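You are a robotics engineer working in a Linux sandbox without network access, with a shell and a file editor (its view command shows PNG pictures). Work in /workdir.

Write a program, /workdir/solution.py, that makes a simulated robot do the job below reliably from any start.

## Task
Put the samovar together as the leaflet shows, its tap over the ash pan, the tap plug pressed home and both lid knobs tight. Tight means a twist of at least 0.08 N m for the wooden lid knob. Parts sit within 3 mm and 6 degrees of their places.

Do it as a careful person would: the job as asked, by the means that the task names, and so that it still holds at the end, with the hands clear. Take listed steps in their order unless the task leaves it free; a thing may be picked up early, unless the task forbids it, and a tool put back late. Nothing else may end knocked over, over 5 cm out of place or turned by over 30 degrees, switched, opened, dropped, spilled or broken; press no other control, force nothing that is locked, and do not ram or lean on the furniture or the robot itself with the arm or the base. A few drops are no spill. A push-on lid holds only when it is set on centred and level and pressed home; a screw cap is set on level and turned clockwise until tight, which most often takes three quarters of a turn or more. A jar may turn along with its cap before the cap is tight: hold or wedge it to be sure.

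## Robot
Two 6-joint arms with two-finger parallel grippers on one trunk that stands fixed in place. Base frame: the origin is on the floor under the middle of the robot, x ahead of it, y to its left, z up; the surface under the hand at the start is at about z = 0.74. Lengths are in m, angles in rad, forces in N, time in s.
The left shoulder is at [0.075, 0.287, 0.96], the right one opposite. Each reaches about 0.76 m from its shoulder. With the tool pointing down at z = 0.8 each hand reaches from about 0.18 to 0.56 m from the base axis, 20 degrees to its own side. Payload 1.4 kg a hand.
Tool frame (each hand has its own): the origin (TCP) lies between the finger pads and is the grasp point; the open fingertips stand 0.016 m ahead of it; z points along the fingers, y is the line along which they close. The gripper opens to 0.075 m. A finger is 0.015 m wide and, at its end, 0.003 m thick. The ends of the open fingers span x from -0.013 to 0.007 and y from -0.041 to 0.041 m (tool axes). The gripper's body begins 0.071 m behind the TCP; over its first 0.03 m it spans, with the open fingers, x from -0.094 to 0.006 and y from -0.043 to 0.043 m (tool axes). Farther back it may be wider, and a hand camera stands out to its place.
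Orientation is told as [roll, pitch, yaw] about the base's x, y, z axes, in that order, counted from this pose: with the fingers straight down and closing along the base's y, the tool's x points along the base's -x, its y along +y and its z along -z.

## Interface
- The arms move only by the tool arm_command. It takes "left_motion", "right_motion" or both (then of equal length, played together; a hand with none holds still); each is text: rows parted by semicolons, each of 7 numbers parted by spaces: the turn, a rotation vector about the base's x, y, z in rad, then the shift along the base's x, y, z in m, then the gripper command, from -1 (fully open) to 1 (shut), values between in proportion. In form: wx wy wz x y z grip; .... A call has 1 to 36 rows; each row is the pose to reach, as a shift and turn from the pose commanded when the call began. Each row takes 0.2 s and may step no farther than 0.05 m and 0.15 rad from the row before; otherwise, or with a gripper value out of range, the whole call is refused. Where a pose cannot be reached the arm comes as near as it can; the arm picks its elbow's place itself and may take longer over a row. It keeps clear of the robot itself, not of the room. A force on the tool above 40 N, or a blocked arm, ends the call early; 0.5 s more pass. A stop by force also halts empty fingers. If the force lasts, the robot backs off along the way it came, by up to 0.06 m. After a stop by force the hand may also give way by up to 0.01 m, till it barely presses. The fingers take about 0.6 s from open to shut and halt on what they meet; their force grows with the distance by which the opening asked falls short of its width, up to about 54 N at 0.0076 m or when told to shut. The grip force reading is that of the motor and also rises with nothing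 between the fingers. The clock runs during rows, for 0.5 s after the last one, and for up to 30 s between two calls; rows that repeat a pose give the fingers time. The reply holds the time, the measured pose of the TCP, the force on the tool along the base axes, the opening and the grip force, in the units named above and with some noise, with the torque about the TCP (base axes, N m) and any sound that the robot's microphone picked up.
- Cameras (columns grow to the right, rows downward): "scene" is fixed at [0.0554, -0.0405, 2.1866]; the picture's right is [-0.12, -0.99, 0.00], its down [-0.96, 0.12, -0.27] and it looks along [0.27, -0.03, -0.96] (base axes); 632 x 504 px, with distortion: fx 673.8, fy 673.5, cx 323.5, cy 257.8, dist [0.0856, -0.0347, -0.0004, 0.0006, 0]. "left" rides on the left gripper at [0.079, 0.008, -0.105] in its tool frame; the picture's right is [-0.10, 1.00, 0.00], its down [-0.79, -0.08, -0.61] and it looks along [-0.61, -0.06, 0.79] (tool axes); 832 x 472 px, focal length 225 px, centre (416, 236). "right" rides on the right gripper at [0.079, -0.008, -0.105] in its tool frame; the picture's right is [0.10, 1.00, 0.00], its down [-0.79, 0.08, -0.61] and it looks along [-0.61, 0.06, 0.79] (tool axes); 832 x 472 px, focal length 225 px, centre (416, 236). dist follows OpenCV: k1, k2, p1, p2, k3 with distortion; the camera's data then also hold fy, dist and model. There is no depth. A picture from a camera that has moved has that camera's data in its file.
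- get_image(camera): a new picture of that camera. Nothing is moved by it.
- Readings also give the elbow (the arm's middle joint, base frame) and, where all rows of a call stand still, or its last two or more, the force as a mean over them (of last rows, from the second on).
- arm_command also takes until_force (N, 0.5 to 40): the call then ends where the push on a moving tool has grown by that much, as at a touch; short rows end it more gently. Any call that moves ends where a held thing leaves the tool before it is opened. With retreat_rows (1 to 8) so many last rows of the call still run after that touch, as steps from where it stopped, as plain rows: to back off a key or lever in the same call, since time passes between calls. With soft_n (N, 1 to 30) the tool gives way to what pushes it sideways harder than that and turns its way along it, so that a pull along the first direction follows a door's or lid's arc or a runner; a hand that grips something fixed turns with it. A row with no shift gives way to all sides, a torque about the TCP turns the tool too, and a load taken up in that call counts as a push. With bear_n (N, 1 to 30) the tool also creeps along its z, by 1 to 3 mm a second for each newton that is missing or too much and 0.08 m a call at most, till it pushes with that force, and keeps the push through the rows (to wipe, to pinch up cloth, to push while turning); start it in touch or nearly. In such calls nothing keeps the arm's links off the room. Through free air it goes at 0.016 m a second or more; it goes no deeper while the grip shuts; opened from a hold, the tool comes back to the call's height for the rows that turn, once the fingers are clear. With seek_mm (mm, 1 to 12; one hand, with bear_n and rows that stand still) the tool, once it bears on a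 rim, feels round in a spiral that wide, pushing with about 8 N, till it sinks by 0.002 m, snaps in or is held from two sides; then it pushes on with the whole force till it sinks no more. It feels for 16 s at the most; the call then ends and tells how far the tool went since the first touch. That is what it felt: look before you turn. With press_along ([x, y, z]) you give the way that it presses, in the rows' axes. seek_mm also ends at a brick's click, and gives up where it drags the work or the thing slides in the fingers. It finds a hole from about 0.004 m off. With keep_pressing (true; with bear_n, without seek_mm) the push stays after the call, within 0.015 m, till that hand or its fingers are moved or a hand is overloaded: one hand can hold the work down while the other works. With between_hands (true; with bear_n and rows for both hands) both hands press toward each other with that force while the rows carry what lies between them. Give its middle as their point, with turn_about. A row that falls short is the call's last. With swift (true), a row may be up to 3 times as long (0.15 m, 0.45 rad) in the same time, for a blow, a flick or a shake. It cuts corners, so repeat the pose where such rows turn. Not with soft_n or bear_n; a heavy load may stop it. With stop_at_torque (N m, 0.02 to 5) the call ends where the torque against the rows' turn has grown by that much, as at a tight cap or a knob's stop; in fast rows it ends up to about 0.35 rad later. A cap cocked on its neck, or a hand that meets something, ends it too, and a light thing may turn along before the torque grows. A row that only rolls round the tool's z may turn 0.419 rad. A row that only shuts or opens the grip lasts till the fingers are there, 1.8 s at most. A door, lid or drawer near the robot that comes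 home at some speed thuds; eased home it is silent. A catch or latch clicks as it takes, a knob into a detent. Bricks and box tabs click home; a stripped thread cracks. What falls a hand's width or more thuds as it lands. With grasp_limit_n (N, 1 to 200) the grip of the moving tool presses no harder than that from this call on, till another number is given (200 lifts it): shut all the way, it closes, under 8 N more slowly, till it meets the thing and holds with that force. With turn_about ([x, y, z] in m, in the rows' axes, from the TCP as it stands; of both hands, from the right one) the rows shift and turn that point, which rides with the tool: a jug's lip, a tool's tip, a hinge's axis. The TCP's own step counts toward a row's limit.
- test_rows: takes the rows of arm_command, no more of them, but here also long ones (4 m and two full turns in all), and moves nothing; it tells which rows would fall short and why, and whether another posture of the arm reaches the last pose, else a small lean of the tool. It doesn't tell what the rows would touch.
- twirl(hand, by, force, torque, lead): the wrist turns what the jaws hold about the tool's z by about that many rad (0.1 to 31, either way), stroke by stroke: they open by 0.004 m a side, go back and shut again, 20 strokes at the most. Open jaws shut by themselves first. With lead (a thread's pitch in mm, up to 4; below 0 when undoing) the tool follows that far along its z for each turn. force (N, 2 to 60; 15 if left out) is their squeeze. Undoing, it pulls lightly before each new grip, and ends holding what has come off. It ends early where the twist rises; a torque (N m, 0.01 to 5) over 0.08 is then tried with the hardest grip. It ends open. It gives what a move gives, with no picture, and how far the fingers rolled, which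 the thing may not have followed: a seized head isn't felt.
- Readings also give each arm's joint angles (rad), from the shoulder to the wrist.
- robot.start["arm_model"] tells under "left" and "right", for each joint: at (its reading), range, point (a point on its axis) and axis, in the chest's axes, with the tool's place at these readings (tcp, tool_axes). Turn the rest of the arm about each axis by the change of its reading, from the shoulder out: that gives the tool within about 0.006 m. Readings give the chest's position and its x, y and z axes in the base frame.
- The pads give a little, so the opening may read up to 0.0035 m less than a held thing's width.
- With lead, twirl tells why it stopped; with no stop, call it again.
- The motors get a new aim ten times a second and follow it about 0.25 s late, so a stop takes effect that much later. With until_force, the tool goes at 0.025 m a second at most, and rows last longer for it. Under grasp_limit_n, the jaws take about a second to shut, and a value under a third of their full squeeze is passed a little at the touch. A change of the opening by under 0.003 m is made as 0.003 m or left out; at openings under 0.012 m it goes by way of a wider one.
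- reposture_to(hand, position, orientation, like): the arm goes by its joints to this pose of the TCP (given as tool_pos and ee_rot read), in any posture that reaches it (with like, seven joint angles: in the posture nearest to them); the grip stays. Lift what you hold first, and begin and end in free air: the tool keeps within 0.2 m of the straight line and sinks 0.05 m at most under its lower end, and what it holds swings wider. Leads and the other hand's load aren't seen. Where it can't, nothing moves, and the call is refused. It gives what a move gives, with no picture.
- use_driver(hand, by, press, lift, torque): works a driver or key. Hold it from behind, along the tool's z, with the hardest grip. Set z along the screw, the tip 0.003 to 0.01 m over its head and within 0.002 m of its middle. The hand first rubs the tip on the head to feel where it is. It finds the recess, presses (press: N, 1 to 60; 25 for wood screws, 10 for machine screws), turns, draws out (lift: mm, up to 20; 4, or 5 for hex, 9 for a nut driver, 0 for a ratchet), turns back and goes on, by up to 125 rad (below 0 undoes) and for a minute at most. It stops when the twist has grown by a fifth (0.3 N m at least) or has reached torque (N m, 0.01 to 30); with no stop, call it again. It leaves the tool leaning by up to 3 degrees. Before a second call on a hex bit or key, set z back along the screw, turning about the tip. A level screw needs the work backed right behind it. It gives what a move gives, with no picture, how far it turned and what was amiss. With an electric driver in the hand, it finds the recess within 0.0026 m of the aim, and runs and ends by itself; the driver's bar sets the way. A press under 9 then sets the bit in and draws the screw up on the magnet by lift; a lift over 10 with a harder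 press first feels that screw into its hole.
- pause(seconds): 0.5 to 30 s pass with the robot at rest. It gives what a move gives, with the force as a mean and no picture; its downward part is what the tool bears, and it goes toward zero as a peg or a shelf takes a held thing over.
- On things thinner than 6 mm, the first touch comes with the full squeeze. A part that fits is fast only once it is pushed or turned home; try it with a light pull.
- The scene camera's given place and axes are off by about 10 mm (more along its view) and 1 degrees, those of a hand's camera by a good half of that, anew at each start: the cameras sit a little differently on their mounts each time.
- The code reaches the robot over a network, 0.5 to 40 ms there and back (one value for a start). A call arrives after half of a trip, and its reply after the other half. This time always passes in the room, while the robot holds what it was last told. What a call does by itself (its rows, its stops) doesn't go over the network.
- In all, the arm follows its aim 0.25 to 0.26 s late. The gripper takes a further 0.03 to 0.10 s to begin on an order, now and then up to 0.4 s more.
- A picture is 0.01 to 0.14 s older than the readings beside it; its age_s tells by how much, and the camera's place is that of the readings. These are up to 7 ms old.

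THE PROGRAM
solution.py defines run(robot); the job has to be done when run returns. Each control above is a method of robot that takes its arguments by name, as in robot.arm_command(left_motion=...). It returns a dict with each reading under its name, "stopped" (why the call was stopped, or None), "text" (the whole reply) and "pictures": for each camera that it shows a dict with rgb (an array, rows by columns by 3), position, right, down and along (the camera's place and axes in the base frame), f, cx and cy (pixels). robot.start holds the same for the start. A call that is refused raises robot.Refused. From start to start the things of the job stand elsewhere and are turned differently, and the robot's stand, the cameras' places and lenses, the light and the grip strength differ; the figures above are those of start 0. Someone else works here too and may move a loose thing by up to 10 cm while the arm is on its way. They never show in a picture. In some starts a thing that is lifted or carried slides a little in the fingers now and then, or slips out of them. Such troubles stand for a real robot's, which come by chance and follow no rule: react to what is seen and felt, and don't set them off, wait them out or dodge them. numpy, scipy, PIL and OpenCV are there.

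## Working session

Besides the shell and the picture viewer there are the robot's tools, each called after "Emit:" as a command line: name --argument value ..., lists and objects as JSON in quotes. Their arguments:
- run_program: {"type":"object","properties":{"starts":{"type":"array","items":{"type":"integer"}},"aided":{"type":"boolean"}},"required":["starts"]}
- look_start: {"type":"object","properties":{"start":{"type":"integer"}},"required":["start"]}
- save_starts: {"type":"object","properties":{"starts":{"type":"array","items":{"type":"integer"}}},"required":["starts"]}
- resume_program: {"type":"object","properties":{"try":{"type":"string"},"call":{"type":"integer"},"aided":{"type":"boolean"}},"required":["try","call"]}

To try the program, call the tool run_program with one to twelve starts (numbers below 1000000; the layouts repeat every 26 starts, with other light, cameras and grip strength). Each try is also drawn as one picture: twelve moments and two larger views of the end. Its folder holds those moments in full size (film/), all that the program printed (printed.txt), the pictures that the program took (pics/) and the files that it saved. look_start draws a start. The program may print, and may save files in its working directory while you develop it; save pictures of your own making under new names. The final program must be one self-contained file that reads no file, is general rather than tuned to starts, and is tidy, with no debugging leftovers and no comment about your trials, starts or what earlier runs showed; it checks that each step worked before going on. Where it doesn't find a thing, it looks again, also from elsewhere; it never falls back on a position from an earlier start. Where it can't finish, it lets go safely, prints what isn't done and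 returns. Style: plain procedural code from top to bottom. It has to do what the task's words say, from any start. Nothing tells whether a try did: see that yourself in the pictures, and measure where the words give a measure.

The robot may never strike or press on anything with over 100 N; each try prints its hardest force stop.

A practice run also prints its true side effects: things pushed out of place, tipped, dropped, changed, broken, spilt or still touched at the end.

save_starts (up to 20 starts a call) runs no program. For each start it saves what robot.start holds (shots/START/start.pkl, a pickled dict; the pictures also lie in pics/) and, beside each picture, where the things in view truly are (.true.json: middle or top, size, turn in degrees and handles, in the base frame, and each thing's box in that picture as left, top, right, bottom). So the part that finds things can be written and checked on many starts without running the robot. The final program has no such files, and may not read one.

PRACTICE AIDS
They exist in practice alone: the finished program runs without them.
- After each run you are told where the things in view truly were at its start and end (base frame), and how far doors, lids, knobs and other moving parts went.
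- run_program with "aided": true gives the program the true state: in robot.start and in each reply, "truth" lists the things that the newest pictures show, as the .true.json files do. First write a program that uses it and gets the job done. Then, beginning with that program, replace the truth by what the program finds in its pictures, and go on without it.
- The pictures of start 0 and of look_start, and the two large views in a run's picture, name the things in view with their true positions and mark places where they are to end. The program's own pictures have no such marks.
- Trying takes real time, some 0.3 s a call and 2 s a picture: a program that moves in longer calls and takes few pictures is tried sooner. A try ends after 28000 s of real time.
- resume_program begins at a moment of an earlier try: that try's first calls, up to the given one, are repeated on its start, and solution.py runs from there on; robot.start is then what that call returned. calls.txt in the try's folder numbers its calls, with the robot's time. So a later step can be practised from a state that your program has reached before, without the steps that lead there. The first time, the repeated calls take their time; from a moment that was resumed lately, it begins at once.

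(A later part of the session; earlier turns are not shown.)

```bash
cd /workdir/dev; cat src/f_motion.py; cat res.sh; cat env.sh
```

```text
# ---------------------------------------------------------------- driving the soft joints

STIFFNESS = np.array([80, 80, 80, 10, 10, 10])
FRICTION = np.array([.6, .55, .75, .19, .185, .16])
FRICTION_SHARE = np.array([.18, .18, .13, .05, .05, .05])
DROOP = 0.045  # the share of the arm's own weight that the motors do not allow for
SCATTER = np.array([.0015, .002, .002, .002, .002, .002])
OPEN = 0.075


def read_pose(reply, hand):
    return pose(Rotation.from_euler("xyz", reply[hand + "_ee_rot"]).as_matrix(), reply[hand + "_tool_pos"]) @ DOWN


def read_arm(reply, hand):
    side, angles = SIDE[hand], np.delete(reply[hand + "_joint angles"], 2)
    q = (angles - [0, 0, np.pi / 2, 0, np.pi / 2, 0]) * [-side, 1, 1, 1, -side, -side]
    load = load_torque(hand, q) * S.drive[hand].mass * S.drive[hand].carry
    strain = (inverse(hand, S.drive[hand].aim) - q - load / STIFFNESS) / [.005, .02, .012, .015, .015, .015]
    return SimpleNamespace(hand=hand, q=q, opening=reply[hand + "_gripper_width"],
                           strain=np.clip(strain, -1, 1), torque=own_weight(hand, q) + load)


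def take_in(reply):
    """Takes over the readings after a move, and listens for the plug's snap."""
    S.snapped |= S.focus == "plug" and "snap" in reply["text"]
    for hand in SIDE:
        before, S.arm[hand] = S.arm[hand], read_arm(reply, hand)
        let_drift(hand, 0.01 + norm(S.arm[hand].q - before.q) / 0.6 + norm(S.arm[hand].torque - before.torque) / 5)


def held_by(hand):
    return next((name for name, parent in S.parent.items() if parent == hand), None)


def load_torque(hand, q):
    """The torques that hold up each kilogram of what is in the hand."""
    name = held_by(hand)
    if name is None:
        return np.zeros(6)
    return 9.81 * jacobian(hand, q, apply(forward(hand, q) @ S.offset[name], SHAPES[name].middle)[0])[2]


def friction_lag(hand, torque):
    return (FRICTION + FRICTION_SHARE * np.abs(torque)) / STIFFNESS + S.drive[hand].friction


def rows_to(hand, poses):
    drive = S.drive[hand]
    grips = np.full(len(poses), 1 - 2 * drive.opening / OPEN)
    rows = np.c_[rvec(poses @ inv(drive.aim)), (poses - drive.aim)[:, :3, 3], grips]
    return "; ".join(" ".join(f"{value:.6f}" for value in row) for row in rows)


def reset_aim(hand, T, spread):
    """Takes T for the pose that a hand is commanded to, which the robot does not tell."""
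    drive = S.drive[hand]
    drive.aim, drive.lag_doubt[:6], drive.lag_doubt[:, :6] = T, 0, 0
    drive.lag_doubt[:6, :6] = np.diag(spread * np.array([1, 1, 1, 3, 3, 3])) ** 2


def send(hand, aims):
    """Plays joint aims as rows."""
    drive = S.drive[hand]
    poses, last = [], inverse(hand, drive.aim)
    for aim in np.clip(aims, LOWEST + 0.008, HIGHEST - 0.008):
        step = inv(forward(hand, last)) @ forward(hand, aim)
        count = int(max(norm(step[:3, 3]) / 0.046, norm(rvec(step)) / 0.14)) + 1
        poses.extend(forward(hand, np.linspace(last, aim, count + 1)[1:]))
        last = aim
    for first in range(0, len(poses), 36):
        batch = np.array(poses[first:first + 36])
        try:
            reply = S.robot.arm_command(**{hand + "_motion": rows_to(hand, batch)})
        except S.robot.Refused as refusal:
            raise Trouble(f"a move of the {hand} arm was refused: {refusal}")
        drive.aim, short = batch[-1], re.search(r"out of reach.*?rows? (\d+)", reply["text"])
        if reply["stopped"]:
            for each in SIDE:
                reset_aim(each, read_pose(reply, each), 0.02 if each == hand or held_by(each) else 0.001)
        elif short:
            reset_aim(hand, batch[int(short[1]) - 1], 0.015)
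        take_in(reply)
        if reply["stopped"] or short:
            raise Trouble(f"the {hand} arm {reply['stopped'] or 'fell short'}".split(";")[0])
    return reply


def follow(hand, path, carry=None, push=(0, 0, 0), free=True):
    """Takes the joints through a path of readings, one a row, each led by its friction, play and load.

    carry: the share of a held part's weight to bear. push: a force to apply. Both may go row by row.
    A move through free air teaches the commanded pose, each joint's friction and the mass in the hand.
    """
    drive, last = S.drive[hand], S.arm[hand].q
    way, gone = 0.5 * S.arm[hand].strain, np.zeros(6)
    distance = norm(path[-1] - last)
    aims = []
    for q, share, force in zip(path, np.broadcast_to(drive.carry if carry is None else carry, len(path)),
                               np.broadcast_to(push, (len(path), 3))):
        moving = np.abs(q - last) > 1e-6
        gone = np.where(moving & (gone * (q - last) < 0), 0, gone) + q - last
        way, last, drive.carry = np.where(moving, np.sign(gone), way), q, share
        per_kilo, weight = share * load_torque(hand, q), own_weight(hand, q)
        load = drive.mass * per_kilo + force @ jacobian(hand, q, forward(hand, q)[:3, 3])[:3]
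        friction = friction_lag(hand, weight + load)
        goal = q + (PLAY - S.x[SLOT[hand, "play"]]) * (way - S.arm[hand].strain) * (gone != 0)
        aims.append(goal + way * friction + (load + DROOP * weight) / STIFFNESS)
    reply = send(hand, aims + aims[-1:] * (2 if distance > 0.15 else 0))
    note("follow", hand, len(path), ((goal - S.arm[hand].q) * 1000).round(), way.round(1), drive.mass, int(free))  # DEV
    slid = (np.abs(gone) > 0.7 * friction) & (aims[-1] > LOWEST + 0.008) & (aims[-1] < HIGHEST - 0.008)
    if free and slid.any():
        J = jacobian(hand, inverse(hand, drive.aim), drive.aim[:3, 3])
        H = np.c_[-np.linalg.pinv(np.r_[J[:3], drive.aim[:3, :3].T @ J[3:]]), np.diag(way), per_kilo / STIFFNESS]
        learn_lag(drive, H[slid], (goal - S.arm[hand].q)[slid], (SCATTER + 0.05 * friction)[slid])
    return reply


def learn_lag(drive, H, miss, scatter):
    """Updates what follow() teaches. A miss far beyond the expected counts little, since it comes from a touch."""
    spread = H @ drive.lag_doubt @ H.T + np.diag(scatter) ** 2
    spread += np.diag(np.maximum((miss / 2) ** 2 - np.diag(spread), 0))
    gain = drive.lag_doubt @ H.T @ inv(spread)
    change = gain @ miss
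    drive.lag_doubt += np.diag([0.0001] * 3 + [0.0002] * 9 + [0]) ** 2 - gain @ H @ drive.lag_doubt
    drive.aim = shift(*change[:3]) @ drive.aim @ pose(rot(change[3:6]))
    drive.friction += change[6:12]
    drive.mass += change[12]


def glide(corners, pace):
    """Rows along a line through these postures, at about pace rad a row, eased in and out."""
    corners = np.array(corners)
    lengths = np.r_[0, np.cumsum(np.abs(np.diff(corners, axis=0) * [1.3, 1.3, 1.3, 1, 1, .9]).max(1) + 1e-9)]
    count = int(lengths[-1] / pace) + 3
    speeds = np.minimum(np.minimum(np.arange(count) + 1, np.arange(count, 0, -1) - 0.5), 2.5)
    along = np.cumsum(speeds) / speeds.sum() * lengths[-1]
    return np.array([np.interp(along, lengths, joint) for joint in corners.T]).T


def set_grip(hand, opening):
    S.drive[hand].opening = min(opening, OPEN)
    send(hand, [inverse(hand, S.drive[hand].aim)] * 2)


def steer(hand, now, wanted, slack, easy=np.zeros(6), free=True):
    """Brings a pose that rides with the tool nearer to the wanted one. False if it is near enough.

    slack: the error to put up with along and about each axis; easy: a joint move that may be off too.
    Only the joints that are worth it move. They stick, so each takes a run-up for a short step.
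    """
    arm = S.arm[hand]
    J = jacobian(hand, arm.q + joint_error(arm), now[:3, 3])
    scale = inv(np.linalg.cholesky(np.diag(np.square(slack)) + np.outer(J @ easy, J @ easy)))
    error, J = scale @ np.r_[(wanted - now)[:3, 3], rvec(wanted @ inv(now))], scale @ J
    note("steer", hand, (wanted - now)[:3, 3] * 1000, np.degrees(rvec(wanted @ inv(now))), norm(error))  # DEV
    if norm(error) < 1:
        return False
    options = []
    for used in np.array(list(product((0, 1), repeat=6)))[1:]:
        step = np.linalg.solve((J * used).T @ (J * used) + 30 * np.eye(6), (J * used).T @ error)
        step = used * (np.clip(arm.q + step, LOWEST + 0.025, HIGHEST - 0.025) - arm.q)
        options.append((norm(error - J @ step) ** 2 + 0.5 * norm(J * used * SCATTER) ** 2 + 0.02 * used.sum(), step))
    step = min(options, key=lambda option: option[0])[1]
    run_up = 0.65 * friction_lag(hand, arm.torque) + 0.002
    way = np.where(np.arange(6) == 1, 1, np.sign(step))
    start = np.where((step != 0) & (np.abs(step) < run_up), step - way * run_up, 0)
    start = np.sign(start) * np.maximum(np.abs(start), 0.8 * run_up)
    back = [arm.q + start] * (2 if start.any() else 0)
    follow(hand, [*back, *glide([arm.q + start, arm.q + step], 0.02), arm.q + step], free=free)
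    return True


# ---------------------------------------------------------------- keeping clear

# Balls (mm) that cover the hand and its camera in the tool's axes, and the arm's links.
HAND_BALLS = np.array([*[(x, y, -79, 16) for x in (-80, -55, -30, -6) for y in (-29, 0, 29)],
                       *[(-44, 0, z, 33) for z in (-105, -135, -165, -195)],
                       (87, 0, -115, 27), (10, 0, -118, 12), (40, 0, -118, 12)]) / 1000
LINK_BALLS = {2: np.array([(80, 0, 1224, 58), *[(x, 0, 1284, 47) for x in (130, 180, 230, 280, 325)]]) / 1000,
              3: np.array([(399, 0, 1350, 48), (350, 0, 1320, 42)]) / 1000}


def arm_balls(hand, q, opening, levels=(15.5, 9, 1, -7, -15, -25, -35, -45, -53, -62, -70)):
    """Middles and radii of balls that cover an arm in these postures."""
    chain = twist(S.x[SLOT[hand, "base"]]) @ links(hand, q + joint_error(S.arm[hand]))
    fingers = np.vstack([finger_section(side, opening, z) for side in (-1, 1) for z in levels])
    groups = [(chain[5] @ FLANGE, np.r_[np.pad(fingers, ((0, 0), (0, 1))), HAND_BALLS])]
    groups += [(chain[k], balls) for k, balls in LINK_BALLS.items()]
    return np.concatenate([apply(T, b[:, :3]) for T, b in groups], -2), np.concatenate([b[:, 3] for _, b in groups])


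def room_around(points, radii, names):
    """The least gap between each set of balls and these parts."""
    gaps = np.full(points.shape[:-1], 0.05)
    for name in names:
        near = norm(points - apply(where(name), SHAPES[name].middle), axis=-1) - radii < SHAPES[name].radius + 0.05
        gaps[near] = np.minimum(gaps[near], gap_to(name, points[near]) - np.broadcast_to(radii, near.shape)[near])
    return gaps.min(-1)


def shelf_gap(points, radii):
    """The same for the arms' bases and the shelf that they stand on."""
    x, y, z = np.moveaxis(points, -1, 0)
    bases = norm([x - 0.07, np.abs(y) - 0.3, np.maximum(z - 0.98, 0)], axis=0) - 0.055
    return (np.minimum(np.maximum(x - 0.15, z - 0.9), bases) - radii).min(-1)


def arm_gap(hand, points, radii, posture):
    """The spare room between each set of balls and the other arm in this posture."""
    others, other_radii = arm_balls(OTHER[hand], posture, OPEN, (10, -25, -60))
    squares = (points ** 2).sum(-1)[..., None] + (others ** 2).sum(1) - 2 * points @ others.T
    return (np.sqrt(np.abs(squares)) - radii[:, None] - other_radii).min((-1, -2)) - 0.03


def clearance(hand, q, opening, close=(), other=None, without=None):
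    """The least gap round an arm and its load in each posture. The things in close may come 5 mm nearer."""
    points, radii = arm_balls(hand, q, opening)
    for name in S.parent:
        if rides_on(name, hand):
            load = apply(tool_at(S.arm[hand], q) @ inv(where(hand)) @ where(name), SHAPES[name].points)
            points, radii = np.concatenate([points, load], -2), np.r_[radii, np.zeros(load.shape[-2])]
    standing_parts = [name for name in S.parent if not rides_on(name, hand) and name != without]
    return np.min([
        (points[..., 2] - radii).min(-1) - TABLE + 0.005 * ("table" in close),
        shelf_gap(points, radii),
        arm_gap(hand, points, radii, S.arm[OTHER[hand]].q if other is None else other),
        room_around(points, radii, [name for name in standing_parts if name not in close]),
        room_around(points, radii, [name for name in standing_parts if name in close]) + 0.005], 0)


def meets_body(hand, poses):
    """Asks the robot whether it would refuse one of these tool poses as too near its own body."""
    poses = shift(x=-0.008, z=-0.008) @ forward(hand, joints_for(hand, np.array(poses)))
    return any("robot's body" in S.robot.test_rows(**{hand + "_motion": rows_to(hand, T[None])})["text"]
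               for T in poses if T[0, 3] < 0.3)


def route(hand, goal):
    """Postures that lead to the goal clear of everything, with the hand's slant kept."""
    start, opening = S.arm[hand].q, max(S.arm[hand].opening, S.drive[hand].opening)
    end_gaps = clearance(hand, np.array([start, goal]), opening)
    dice = np.random.default_rng(0)
    share = np.sort(np.clip(dice.uniform(-0.7, 0.6, (1500, 2)) * [1, -1] + [0, 1], 0, 1))
    lean = -0.2 if held_by(hand) else -1
    detours = np.array([[0, -1, 0, 1, 0, 0], [0, 0, -1, 1, 0, 0], [1, 0, 0, 0, 0, 0], [0, 0, 0, lean, 0, 0]])
    sizes = dice.uniform([0, -0.7, -0.4, 0], [1, 0.6, 0.4, 0.6], (1500, 2, 4)) * dice.uniform(0.15, 1, (1500, 1, 1))
    vias = np.clip(start + share[..., None] * (goal - start) + sizes @ detours, LOWEST + 0.04, HIGHEST - 0.04)
    routes = [np.array([start, goal])] + [np.array([start, *via, goal]) for via in vias]
    routes.sort(key=lambda corners: norm(np.diff(corners[:, :4], axis=0), axis=1).sum())
    for wanted in 0.028, 0.012:
        for corners in routes:
            q = glide(corners, 0.05)
            from_ends = norm((q[:, None] - [start, goal])[..., :3], axis=2)
            need = np.minimum(wanted, (end_gaps - 0.003 + 0.08 * from_ends).min(1))
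            if all((clearance(hand, q[k], opening) >= need[k]).all() for k in (slice(1, None, 5), slice(None))):
                return corners
    raise Trouble(f"the {hand} arm has no free way")


def travel(hand, goal):
    if np.abs(goal - S.arm[hand].q).max() > 0.03:
        follow(hand, glide(route(hand, goal), 0.085 if held_by(hand) else 0.12))


def tool_pose(hand, bearing, reach, z, heading, slant):
    """A tool pose seen from the arm's own base; angles count outward."""
    side = SIDE[hand]
    return (shift(.06, .3 * side) @ spin(side * bearing) @ shift(reach, 0, z)
            @ spin(side * heading) @ spin(-slant, (0, 1, 0)) @ DOWN)


def parked(hand):
    return inverse(hand, tool_pose(hand, 0.95, 0.25, 0.99, 0, 0.15))


def park(hand):
    travel(hand, parked(hand))


# res.sh RUN CALL [extra.py]
cat > /tmp/res.py <<X
DEV.n = $2
def begin(robot): vars(S).update(pickle.load(open('/workdir/runs/${1/_/_start}/state_$2.pkl', 'rb')), robot=robot, view={})
def survey(): pass
def compare(): pass
def choose_site(): return []
X
python build.py /tmp/res.py $3
export OMP_NUM_THREADS=1 OPENBLAS_NUM_THREADS=1 PYTHONPATH=$PYTHONPATH:/workdir/dev
```

```bash
cd /workdir/runs/041_start91; ls pics | head -120 | tr '\n' ' '; cd /workdir/dev; cat src/b_shapes.py; cat src/g_survey.py
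```

```text
000_left.json 000_left.png 000_right.json 000_right.png 000_scene.json 000_scene.png 004_right.json 004_right.png 006_right.json 006_right.png 009_right.json 009_right.png 011_right.json 011_right.png 014_right.json 014_right.png 016_right.json 016_right.png 020_left.json 020_left.png 023_left.json 023_left.png 025_left.json 025_left.png 028_left.json 028_left.png 030_left.json 030_left.png 033_left.json 033_left.png 036_left.json 036_left.png 040_left.json 040_left.png 045_right.json 045_right.png 049_left.json 049_left.png 052_left.json 052_left.png 054_left.json 054_left.png 057_left.json 057_left.png 066_left.json 066_left.png 070_right.json 070_right.png 074_left.json 074_left.png 077_left.json 077_left.png 079_left.json 079_left.png 081_left.json 081_left.png 083_left.json 083_left.png 086_left.json 086_left.png 088_left.json 088_left.png 092_right.json 092_right.png 094_right.json 094_right.png 096_right.json 096_right.png 098_right.json 098_right.png 101_right.json 101_right.png 103_right.json 103_right.png 107_right.json 107_right.png 109_right.json 109_right.png 112_right.json 112_right.png 117_right.json 117_right.png 119_right.json 119_right.png 122_right.json 122_right.png 129_right.json 129_right.png 134_left.json 134_left.png 136_left.json 136_left.png 138_left.json 138_left.png 142_left.json 142_left.png 144_left.json 144_left.png 147_left.json 147_left.png 155_left.json 155_left.png 159_right.json 159_right.png 161_right.json 161_right.png 163_right.json 163_right.png 165_right.json 165_right.png 167_right.json 167_right.png 169_right.json 169_right.png 178_right.json 178_right.png 182_left.json 182_left.png 183_right.json 183_right.png # ---------------------------------------------------------------- the parts' shapes (mm)

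# Mean and spread of each tone in lightness, redness and yellowness.
PALETTE = {
    "table": (5.04, -.30, .05, .22, .05, .04), "mirror": (4.65, -.24, .05, .30, .09, .05),
    "steel": (5.25, -.07, .00, .35, .06, .06), "grey": (4.75, -.06, .04, .40, .10, .08),
    "iron": (4.40, .00, .05, .25, .08, .06), "black": (4.00, -.04, .01, .30, .14, .11),
    "brass": (4.65, .19, .60, .28, .13, .15), "bronze": (4.15, .28, .55, .30, .20, .16),
    "blue": (4.80, -.52, -.32, .28, .13, .10), "navy": (4.25, -.52, -.33, .30, .15, .12),
    "brown": (4.50, .21, .19, .28, .12, .07), "wood": (4.90, .23, .33, .25, .09, .08)}
TONE = {name: i for i, name in enumerate(PALETTE)}
TINT, TINT_SPREAD = np.hsplit(np.float32(list(PALETTE.values())), 2)


def stations(length):
    count = int(np.clip(length / 0.0013, 1, 28 + length / 0.005))
    return (np.arange(count) + 0.5) / count


def lathe(words, at=(0, 0, 0), axis=(0, 0, 1)):
    """A turned shape from words: tones and radius,height pairs, with ~ at a soft corner.

    A row of its edges holds a point, the edge's run there, both faces' normals and whether it is sharp.
    """
    corners, sharp, tones = [], [], []
    for word in words.split():
        if word in TONE:
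            tone = TONE[word]
        else:
            corners.append([float(v) / 1000 for v in word.rstrip("~").split(",")])
            sharp.append(not word.endswith("~"))
            tones.append(tone)
    at, up = np.array(at) / 1000, unit(np.array(axis, float))
    spoke = unit(np.cross([0.31, 0.95, 0.02], up))
    runs = np.diff(corners, axis=0)
    faces = unit(runs[:, ::-1] * [1, -1])
    edges, cones = [], []
    for i, (r, z) in enumerate(corners):
        if r > 0:
            out = rot(np.outer(2 * np.pi * stations(2 * np.pi * r), up)) @ spoke
            a, b = faces[max(i - 1, 0)], faces[min(i, len(faces) - 1)]
            edges.append(np.c_[at + r * out + z * up, np.cross(up, out) * 2 * np.pi * r / len(out),
                               a[0] * out + a[1] * up, b[0] * out + b[1] * up, np.full(len(out), sharp[i])])
    out, before, after = (rot(np.outer((np.arange(60) + d) * np.pi / 30, up)) @ spoke for d in (0, -0.5, 0.5))
    for (r, z), (dr, dz), n, tone in zip(corners, runs, faces, tones[1:]):
        cones.append([*(at + z * up), *(up if dz >= 0 else -up), max(abs(dz), 2e-5), r, dr, tone])
        along = stations(np.hypot(dr, dz)) if abs(dz) > max(0.0005, 0.2 * abs(dr)) else []
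        edges += [np.c_[at + (r + s * dr) * out + (z + s * dz) * up, (dr * out + dz * up) / len(along),
                        n[0] * before + n[1] * up, n[0] * after + n[1] * up, np.zeros(60)] for s in along]
    return SimpleNamespace(edges=np.vstack(edges), cones=np.array(cones), solids=[])


def rod(tone, a, b, r):
    return lathe(f"{tone} {r},0~ {r},{norm(np.subtract(b, a))}~", a, np.subtract(b, a))


def pierced(piece, low, high):
    """A shape without its edges between two heights, where rows of holes would be taken for them."""
    piece.edges = piece.edges[(piece.edges[:, 2] < low / 1000) | (piece.edges[:, 2] > high / 1000)]
    return piece


def solid(top, side, corners):
    """A convex shape, with one tone on top and one on its sides."""
    hull = ConvexHull(np.array(list(corners)) / 1000)
    seams = {tuple(sorted(np.delete(hull.simplices[i], k))): [i, j]
             for i, row in enumerate(hull.neighbors) for k, j in enumerate(row)}
    edges = []
    for ends, faces in seams.items():
        (a, b), (n, m) = hull.points[list(ends)], hull.equations[faces, :3]
        along = stations(norm(b - a)) if n @ m < 0.999 else []
        edges += [[*(a + s * (b - a)), *((b - a) / len(along)), *n, *m, n @ m < 0.5] for s in along]
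    planes = np.unique(hull.equations.round(7), axis=0)
    tones = np.where(planes[:, 2] > 0.5, TONE[top], TONE[side])
    return SimpleNamespace(edges=np.array(edges), cones=np.zeros((0, 10)), solids=[np.c_[planes, tones]])


def box(top, side, xs, ys, zs):
    return solid(top, side, product(xs, ys, zs))


def shape(pieces, bulk, blob, period=0.0):
    """Joins pieces. bulk: rounded boxes (radius, top, x, y, half x, half y) for keeping clear.

    blob: tone, radius and height of the patch that it makes from afar. period: the turn after which
    it looks the same, or 0 if it is round. The front, with slot, handle and tap, is at -y.
    """
    edges = np.vstack([p.edges for p in pieces])
    _, sparse = np.unique((edges[:, :3] / 0.02).round(), axis=0, return_index=True)
    height = edges[:, 2].max()
    return SimpleNamespace(
        edges=edges, cones=np.vstack([p.cones for p in pieces]), solids=[s for p in pieces for s in p.solids],
        points=edges[sparse, :3], middle=np.array([[0, 0, height / 2]]), height=height,
        radius=norm(edges[:, :3] - [0, 0, height / 2], axis=1).max(),
        bulk=np.array([(*b, 0, 0, 0, 0)[:6] for b in bulk]) / 1000, blob=blob, period=period)


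SHAPES = {
    "lid": shape(
        [lathe("brass 62,0~ 62,7~ 69.1,8 69.1,9.9~ 26.9,10.5 26.9,22 22.9,22 bronze 22.9,8"),
         *[lathe("steel 2.3,10 2.3,16.2~ 0,16.2", (x, 0, 0)) for x in (-56, 56)]],
        [(69, 11), (27, 22), (3, 17, -56), (3, 17, 56)], ("brass", 69, 10), np.pi),
    "firebox": shape(
        [box("iron", "iron", (-60, 60), (-60, 60), (10.5, 44)),
         box("black", "black", (-33, 33), (-60.1, -55), (15, 38.5)),
         lathe("iron 34.2,44 34.2,56 steel 30.3,56 iron 30.3,44.1 20.6,44.1 black 0,44.1")],
        [(6, 44, 0, 0, 55, 55), (34, 51)], ("iron", 66, 38), 2 * np.pi),
    "teapot": shape(
        [lathe("navy 24,0 24,8~ blue 31.3,13~ 40.5,20~ 44.3,27~ 44.7,35~ 44.1,43~ 42.3,50~ 37.6,57~ 26.8,65.6 26.8,77 "
               "23.6,77 navy 23.6,65 black 40,40~ 0,8"),
         rod("black", (-38, 0, 58), (-63.5, 0, 60.6), 4), rod("black", (-71.5, 0, 53.6), (-72, 0, 36), 4),
         rod("black", (-44, 0, 28), (-61.5, 0, 29), 4), rod("blue", (44, 0, 31.7), (55, 0, 38.3), 6.8),
         rod("blue", (60, 0, 42), (63, 0, 57), 5.1), rod("blue", (68, 0, 63.3), (76, 0, 68), 4)],
        [(45, 56), (35, 63), (27, 77), (6, 65, -55, 0, 16), (6, 72, 62, 0, 11)], ("blue", 45, 40), 2 * np.pi),
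    "boiler": shape(
        [lathe("bronze 40,0 40,22.4 brass 68,51.3 68,134.7 64.5,134.7 bronze 64.5,54~ 38,28~ 22,28~"),
         lathe("grey 22,28~ 22,172 steel 17.4,172 black 17.4,60~ 0,60"),
         lathe("bronze 0,44.8 10.8,44.8 10.8,67.4 brass 5.9,67.4 bronze 5.9,50~ 0,50", (0, -93.8, 0)),
         rod("brass", (0, -68, 58.5), (0, -82.8, 58.5), 5), rod("brass", (0, -104.8, 58.5), (0, -117, 52.3), 4),
         rod("brass", (0, -116, 52), (0, -117.3, 42), 4),
         *[rod("brown", (x, -15, 112.3), (x, 15, 112.3), 6.2) for x in (-94.8, 94.8)],
         *[rod("brass", (s * 64, y, 108.2), (s * 91.8, y, 112.3), 2.7) for s in (-1, 1) for y in (-24.8, 24.8)]],
        [(69, 135), (22, 172), (9, 119, 0, 0, 92, 19), (11, 68, 0, -97, 0, 16)], ("brass", 70, 90), 2 * np.pi),
    "pan": shape(
        [box("steel", "grey", (-30, 30), (-36, 60), (1, 2)),
         box("steel", "grey", (-30.7, 30.7), (58.4, 60.8), (1, 19.6)),
         *[box("steel", "grey", (s * 28.3, s * 30.7), (-37, 60.8), (1, 19.6)) for s in (-1, 1)],
         box("steel", "grey", (-30.7, 30.7), (-36.5, -34.1), (1, 19.6)),
         box("steel", "grey", (-35.6, 35.6), (-40.1, -37.2), (0, 24)),
         box("brown", "brown", (-8.5, 8.5), (-60.2, -40.1), (7.5, 19.2))],
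        [(5, 20, 0, 11, 26, 45), (3, 24, 0, -38.5, 33), (5, 19, 0, -50, 4, 6)], ("steel", 44, 12), 2 * np.pi),
    "grate": shape([lathe("black 28,0 28,5 iron 5.8,5 black 5.8,21 iron 0,21")], [(28, 5), (6, 21)], ("iron", 28, 5)),
    "cap": shape([lathe("navy 17,0 17,6~ blue 26.6,6.5 26.6,9.7~ 6.7,16 black 6.7,27.8 iron 5.5,29~ 0,29")],
                 [(27, 13), (7, 29)], ("blue", 27, 12)),
    "block": shape([lathe("wood 22,0 22,16 6.2,16 black 6.2,4~")], [(22, 16)], ("wood", 22, 14)),
    "crown": shape(
        [lathe("mirror 25.4,0 25.4,22~ 30,24.4 30,38 steel 26.8,38 grey 26.8,28~ steel 18.7,28 mirror 18.7,25~")],
        [(30, 38)], ("steel", 30, 34)),
    "strainer": shape(
        [pierced(lathe("mirror 20,0 21.5,1.5~ 21.5,30.2~ 27.5,30.4~ 27.5,32.8 steel 19.6,32.8 grey 19.6,2~ 0,2"),
                 4, 26)],
        [(28, 33)], ("steel", 28, 33)),
    "plug": shape(
        [lathe("brass 0,0 5.3,0 5.3,23.7 0,23.7"),
         solid("brass", "brass", [(s * x, y, z) for s in (-1, 1) for y in (-2.75, 2.75)
                                  for x, z in ((5.9, 26), (13, 36.3), (13, 39.3), (1.8, 50))])],
        [(6, 24), (3, 50, 0, 0, 10)], ("brass", 11, 32), np.pi),
    "knob 1": shape([lathe("brown 0,0 8.5,0 11.9,13.3~ 11.9,19 9.2,22~ 0,22")], [(12, 22)], ("brown", 13, 15))}
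SHAPES["knob 2"] = SHAPES["knob 1"]


# ---------------------------------------------------------------- looking round

SURVEY = [(-.7, .27, 1.0, .7, 0), (-.6, .42, 1.0, .3, .3), (-.15, .47, 1.0, -.3, .55), (.2, .42, 1.0, -.1, .4),
          (.3, .33, 1.0, -1.3, .2), (.2, .25, 1.04, -.2, .3)]
LANDMARKS = ["lid", "grate", "block", "teapot", "firebox", "cap"]


def picture(hand):
    return make_view(hand, S.robot.get_image(camera=hand)["pictures"][hand]["rgb"])


def sweep(hand, jitter=0):
    """Pictures of the table from all over one arm's side."""
    park(OTHER[hand])
    S.drive[hand].opening = OPEN
    views = []
    for stop in SURVEY + jitter * S.dice.uniform(-1, 1, (len(SURVEY), 5)) * [0.15, 0.02, 0.01, 0.3, 0.1]:
        q = inverse(hand, shift(z=np.arange(0, 0.2, 0.02)) @ tool_pose(hand, *stop))
        q = q[(leeway(q) > 0.02) & (clearance(hand, q, OPEN) > 0.025)]
        if len(q):
            take_post(hand, q[0])
        views.append(picture(hand))
        track(views[-1], S.parent)
        for name in LANDMARKS:
            if name not in S.parent and find(views[-1:], name, 0.45):
                doubt(name, standing(0.03, 0))
                track(views[-1], [name])
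    return views


def survey():
    """Calibrates both arms on the plainest parts, then finds all parts."""
    first = min(SIDE, key=lambda hand: abs(where(hand)[1, 3]))
    views = sweep(first) + sweep(OTHER[first])
    S.edge = find_edge(views)
    S.parent.clear()
    for name in SHAPES:
        find(views, name, 0.15 if name == "plug" else 0.28)
    S.views = views  # DEV
    for name in SHAPES:
        if name not in S.parent:
            find_again(name)


def vantage(hand, target, size, distance, elevation, avoid, lowest=0.79, busy=()):
    """A free posture from which a hand's camera sees a ball of this size, or None.

    It looks across the lines of sight from the eyes in avoid, and leaves the other arm room for the postures in busy.
    """
    highest = max(target[2] + 0.22, 1.15)
    stops = np.random.default_rng(1).uniform([-1.4, .19, lowest, -2, 0], [0.9, .58, highest, 2, 1.2], (40000, 5))
    q = inverse(hand, tool_pose(hand, *stops.T))
    q = q[(leeway(q) > 0.1) & (q[:, 2] > -0.9)]
    cameras = tool_at(S.arm[hand], q) @ S.mount[hand]
    corners = project(apply(inv(cameras), target + max(size, 0.03) * np.array(list(product((-1, 1), repeat=3)))))
    framed = np.flatnonzero((sample(clear_of_hands(hand, S.arm[hand].opening), corners) == 255).all(1))
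    sight = cameras[:, :3, 3] - target
    cost = np.abs(norm(sight, axis=1) - distance) / 0.07 + ((np.arcsin(unit(sight)[:, 2]) - elevation) / 0.25) ** 2
    for eye in avoid:
        cost += 3 * (unit(sight) @ unit(eye - target)) ** 2 + 3 * (norm(cameras[:, :3, 3] - eye, axis=1) < 0.08)
    other = S.arm[OTHER[hand]]
    balls, radii = arm_balls(other.hand, other.q, other.opening)
    for some in framed[np.argsort(cost[framed])][:min(len(framed) // 20, 100) * 20].reshape(-1, 20):
        fronts = target + size * unit(unit(sight[some] * [1, 1, 0]) + unit(sight[some]))
        lines = np.linspace(fronts, cameras[some, :3, 3], 20, axis=1)[:, 1:]
        gaps = [(norm(lines[:, :, None] - balls, axis=3) - radii).min((1, 2)) + 0.015, shelf_gap(lines, 0) + 0.02,
                clearance(hand, q[some], OPEN),
                *[arm_gap(hand, *arm_balls(hand, q[some], OPEN), posture) for posture in busy]]
        for i, front, gap in zip(some, fronts, np.min(gaps, 0)):
            bodies = ((SHAPES[name], inv(cameras[i]) @ where(name)) for name in S.parent)
            if gap > 0.025 and cast(bodies, apply(inv(cameras[i]), front[None]))[0][0] > 1:
                note("vantage", hand, norm(sight[i]), np.degrees(np.arcsin(unit(sight)[i, 2])), cost[i])  # DEV
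                return q[i]
    return None


def take_post(hand, goal):
    """Brings a camera to a vantage, or as near to it as the arm gets. Without one, the arm parks."""
    try:
        travel(hand, parked(hand) if goal is None else goal)
    except Trouble as trouble:
        print(f"Looking from where the camera is, since {trouble}.")


def look(*hands):
    """Takes a picture with each hand. Tells of each standing part in sight if one of them shows it in its place."""
    seen = {}
    for hand in hands:
        S.view[hand] = picture(hand)
        for name, there in track(S.view[hand], [name for name in S.parent if S.parent[name] not in SIDE]).items():
            seen[name] = there or seen.get(name, False)
    return seen


def rise(hand):
    """Lifts a hand straight up, over the height of all loose parts, as far as it is free to go."""
    q = joints_for(hand, shift(z=np.linspace(0, max(0.96 - where(hand)[2, 3], 0.025), 12)) @ where(hand))
    gaps = clearance(hand, q, S.arm[hand].opening)
    free = np.cumprod((leeway(q) > 0.02) & (gaps > min(gaps[0], 0.012) - 0.002)).sum()
    if free > 1 and norm(q[free - 1] - q[0]) > 0.03:
        follow(hand, glide(q[:free], 0.08))


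def find_again(name):
    """Searches for a part round its last place, from several sides, and then on the whole table."""
    target = np.r_[where(name)[:2, 3], TABLE] if name in S.parent else None
    views, eyes = [], []

    def found(least):
        if name == "plug" or name == S.parent.get("plug"):
            find(views, "block", least)
            return find(views, "plug", least - 0.08, fallen=True)
        return find(views, name, least, fallen=True)

    for k in range(0 if target is None else 3):
        hand = "left" if target[1] > (0.25 if k % 2 else -0.25) else "right"
        park(OTHER[hand])
        goal = vantage(hand, target, 0.08, 0.33, 0.9, eyes, 0.96)
        if goal is not None:
            take_post(hand, goal)
            look(hand)
            views.append(S.view[hand])
            eyes.append(camera_frame(S.arm[hand])[0][:3, 3])
            if len(views) > 1 and found(0.38):
                return
    views += sweep("left", 1) + sweep("right", 1)
    if not found(0.3):
        raise Trouble(f"the {name} was not found")
```

View /workdir/runs/041_start91/film/04_206s.png

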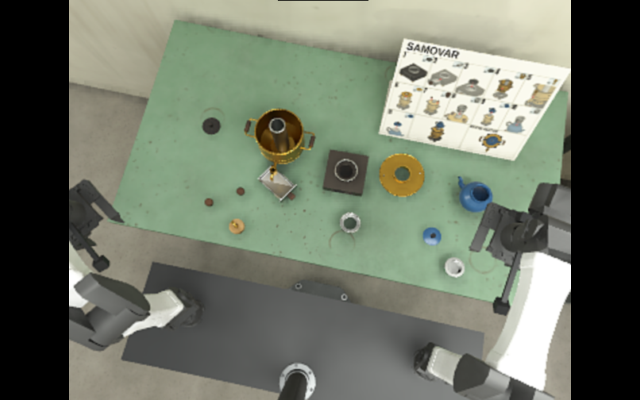

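```bash
cd /workdir/runs/041_start91; python -c "
from PIL import Image, ImageDraw
names=['134_left','138_left','142_left','144_left','147_left','155_left']
W=Image.new('RGB',(832*2,472*3))
for i,n in enumerate(names):
    im=Image.open('pics/'+n+'.png').convert('RGB'); ImageDraw.Draw(im).text((5,5),n,fill='red'); W.paste(im,(832*(i%2),472*(i//2)))
W.resize((1248,1062)).save('/tmp/a.png')
"; ls pics/*.png | sed -n 55,110p | tr '\n' ' ' | sed 's/pics\///g;s/.png//g'; cat pics/134_left.json
```

```text
165_right 167_right 169_right 178_right 182_left 183_right 186_left 190_right 193_left 195_left 197_left 200_left 202_left 204_left 206_left 209_right 212_right 214_right 216_right 218_right 220_right 225_left 228_right 231_left 234_left 236_left 238_left 240_left 242_left 244_left 248_right 250_right 252_right 254_right 256_right 258_right 263_left 266_right 269_left 271_left 274_left 276_left 278_left 280_left 282_left 285_right 287_right 289_right 292_right 294_right 296_right 300_left 303_right 307_left 309_left 311_left {"position": [0.4413, -0.0137, 0.9196], "right": [0.6252, -0.7803, 0.018], "down": [-0.6262, -0.4875, 0.6084], "along": [-0.4659, -0.3917, -0.7934], "f": 224.9, "cx": 416.0, "cy": 236.0, "age_s": 0.034}
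```

View /tmp/a.png

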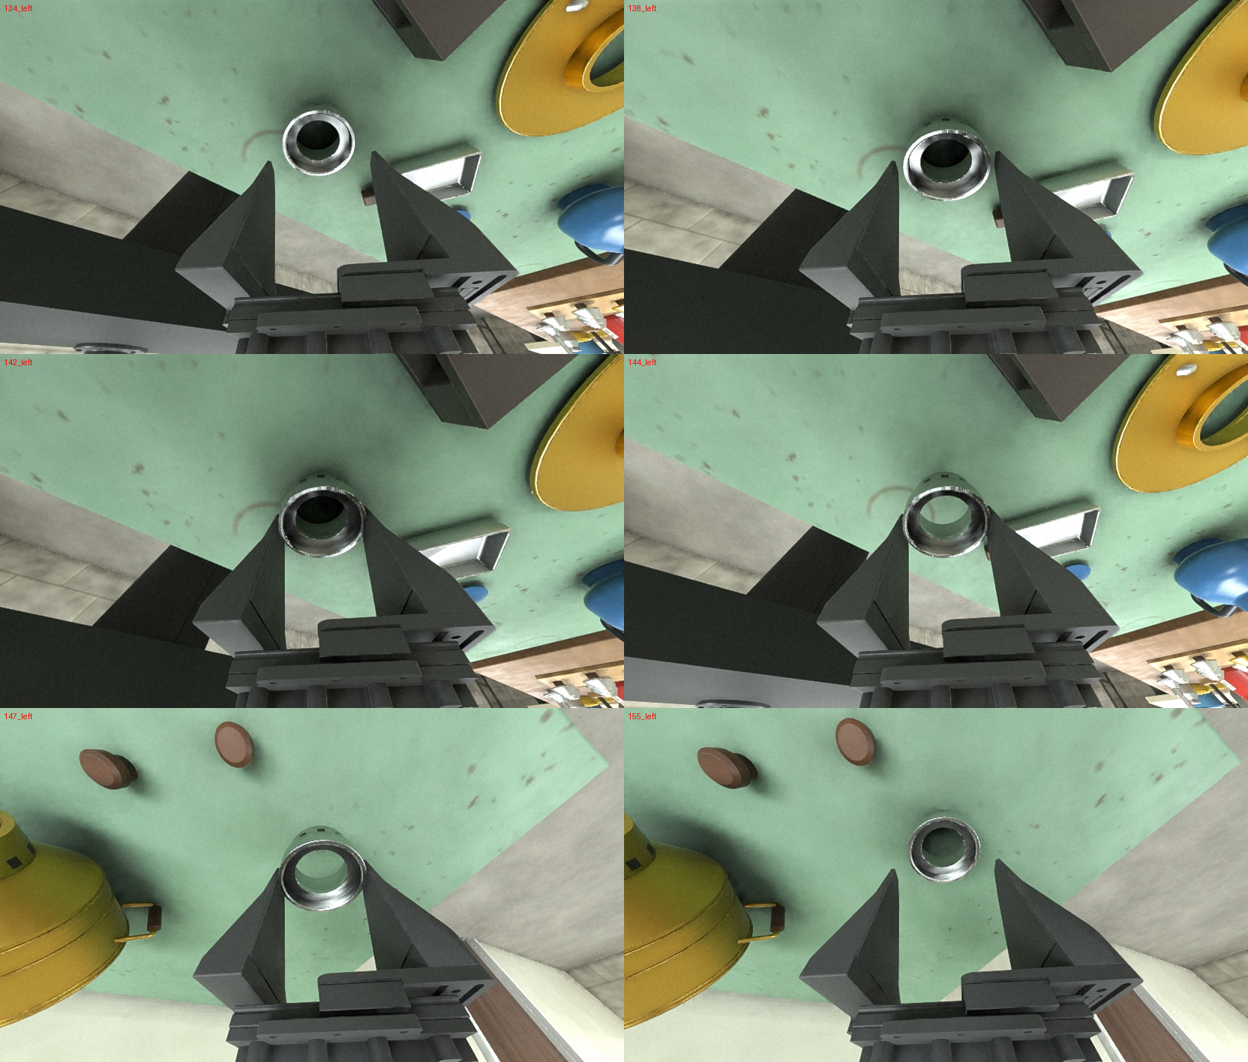

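```bash
cd /workdir/runs/041_start91; python -c "
from PIL import Image, ImageDraw
names='040_left 045_right 049_left 052_left 054_left 057_left 066_left 070_right 074_left 107_right 109_right 112_right 117_right 119_right 122_right'.split()
W=Image.new('RGB',(832*3,472*5))
for i,n in enumerate(names):
    im=Image.open('pics/'+n+'.png').convert('RGB'); ImageDraw.Draw(im).text((5,5),n,fill='red',font_size=30); W.paste(im,(832*(i%3),472*(i//3)))
W.resize((1560,1475)).save('/tmp/a.png')
"
```

```text
(no output)
```

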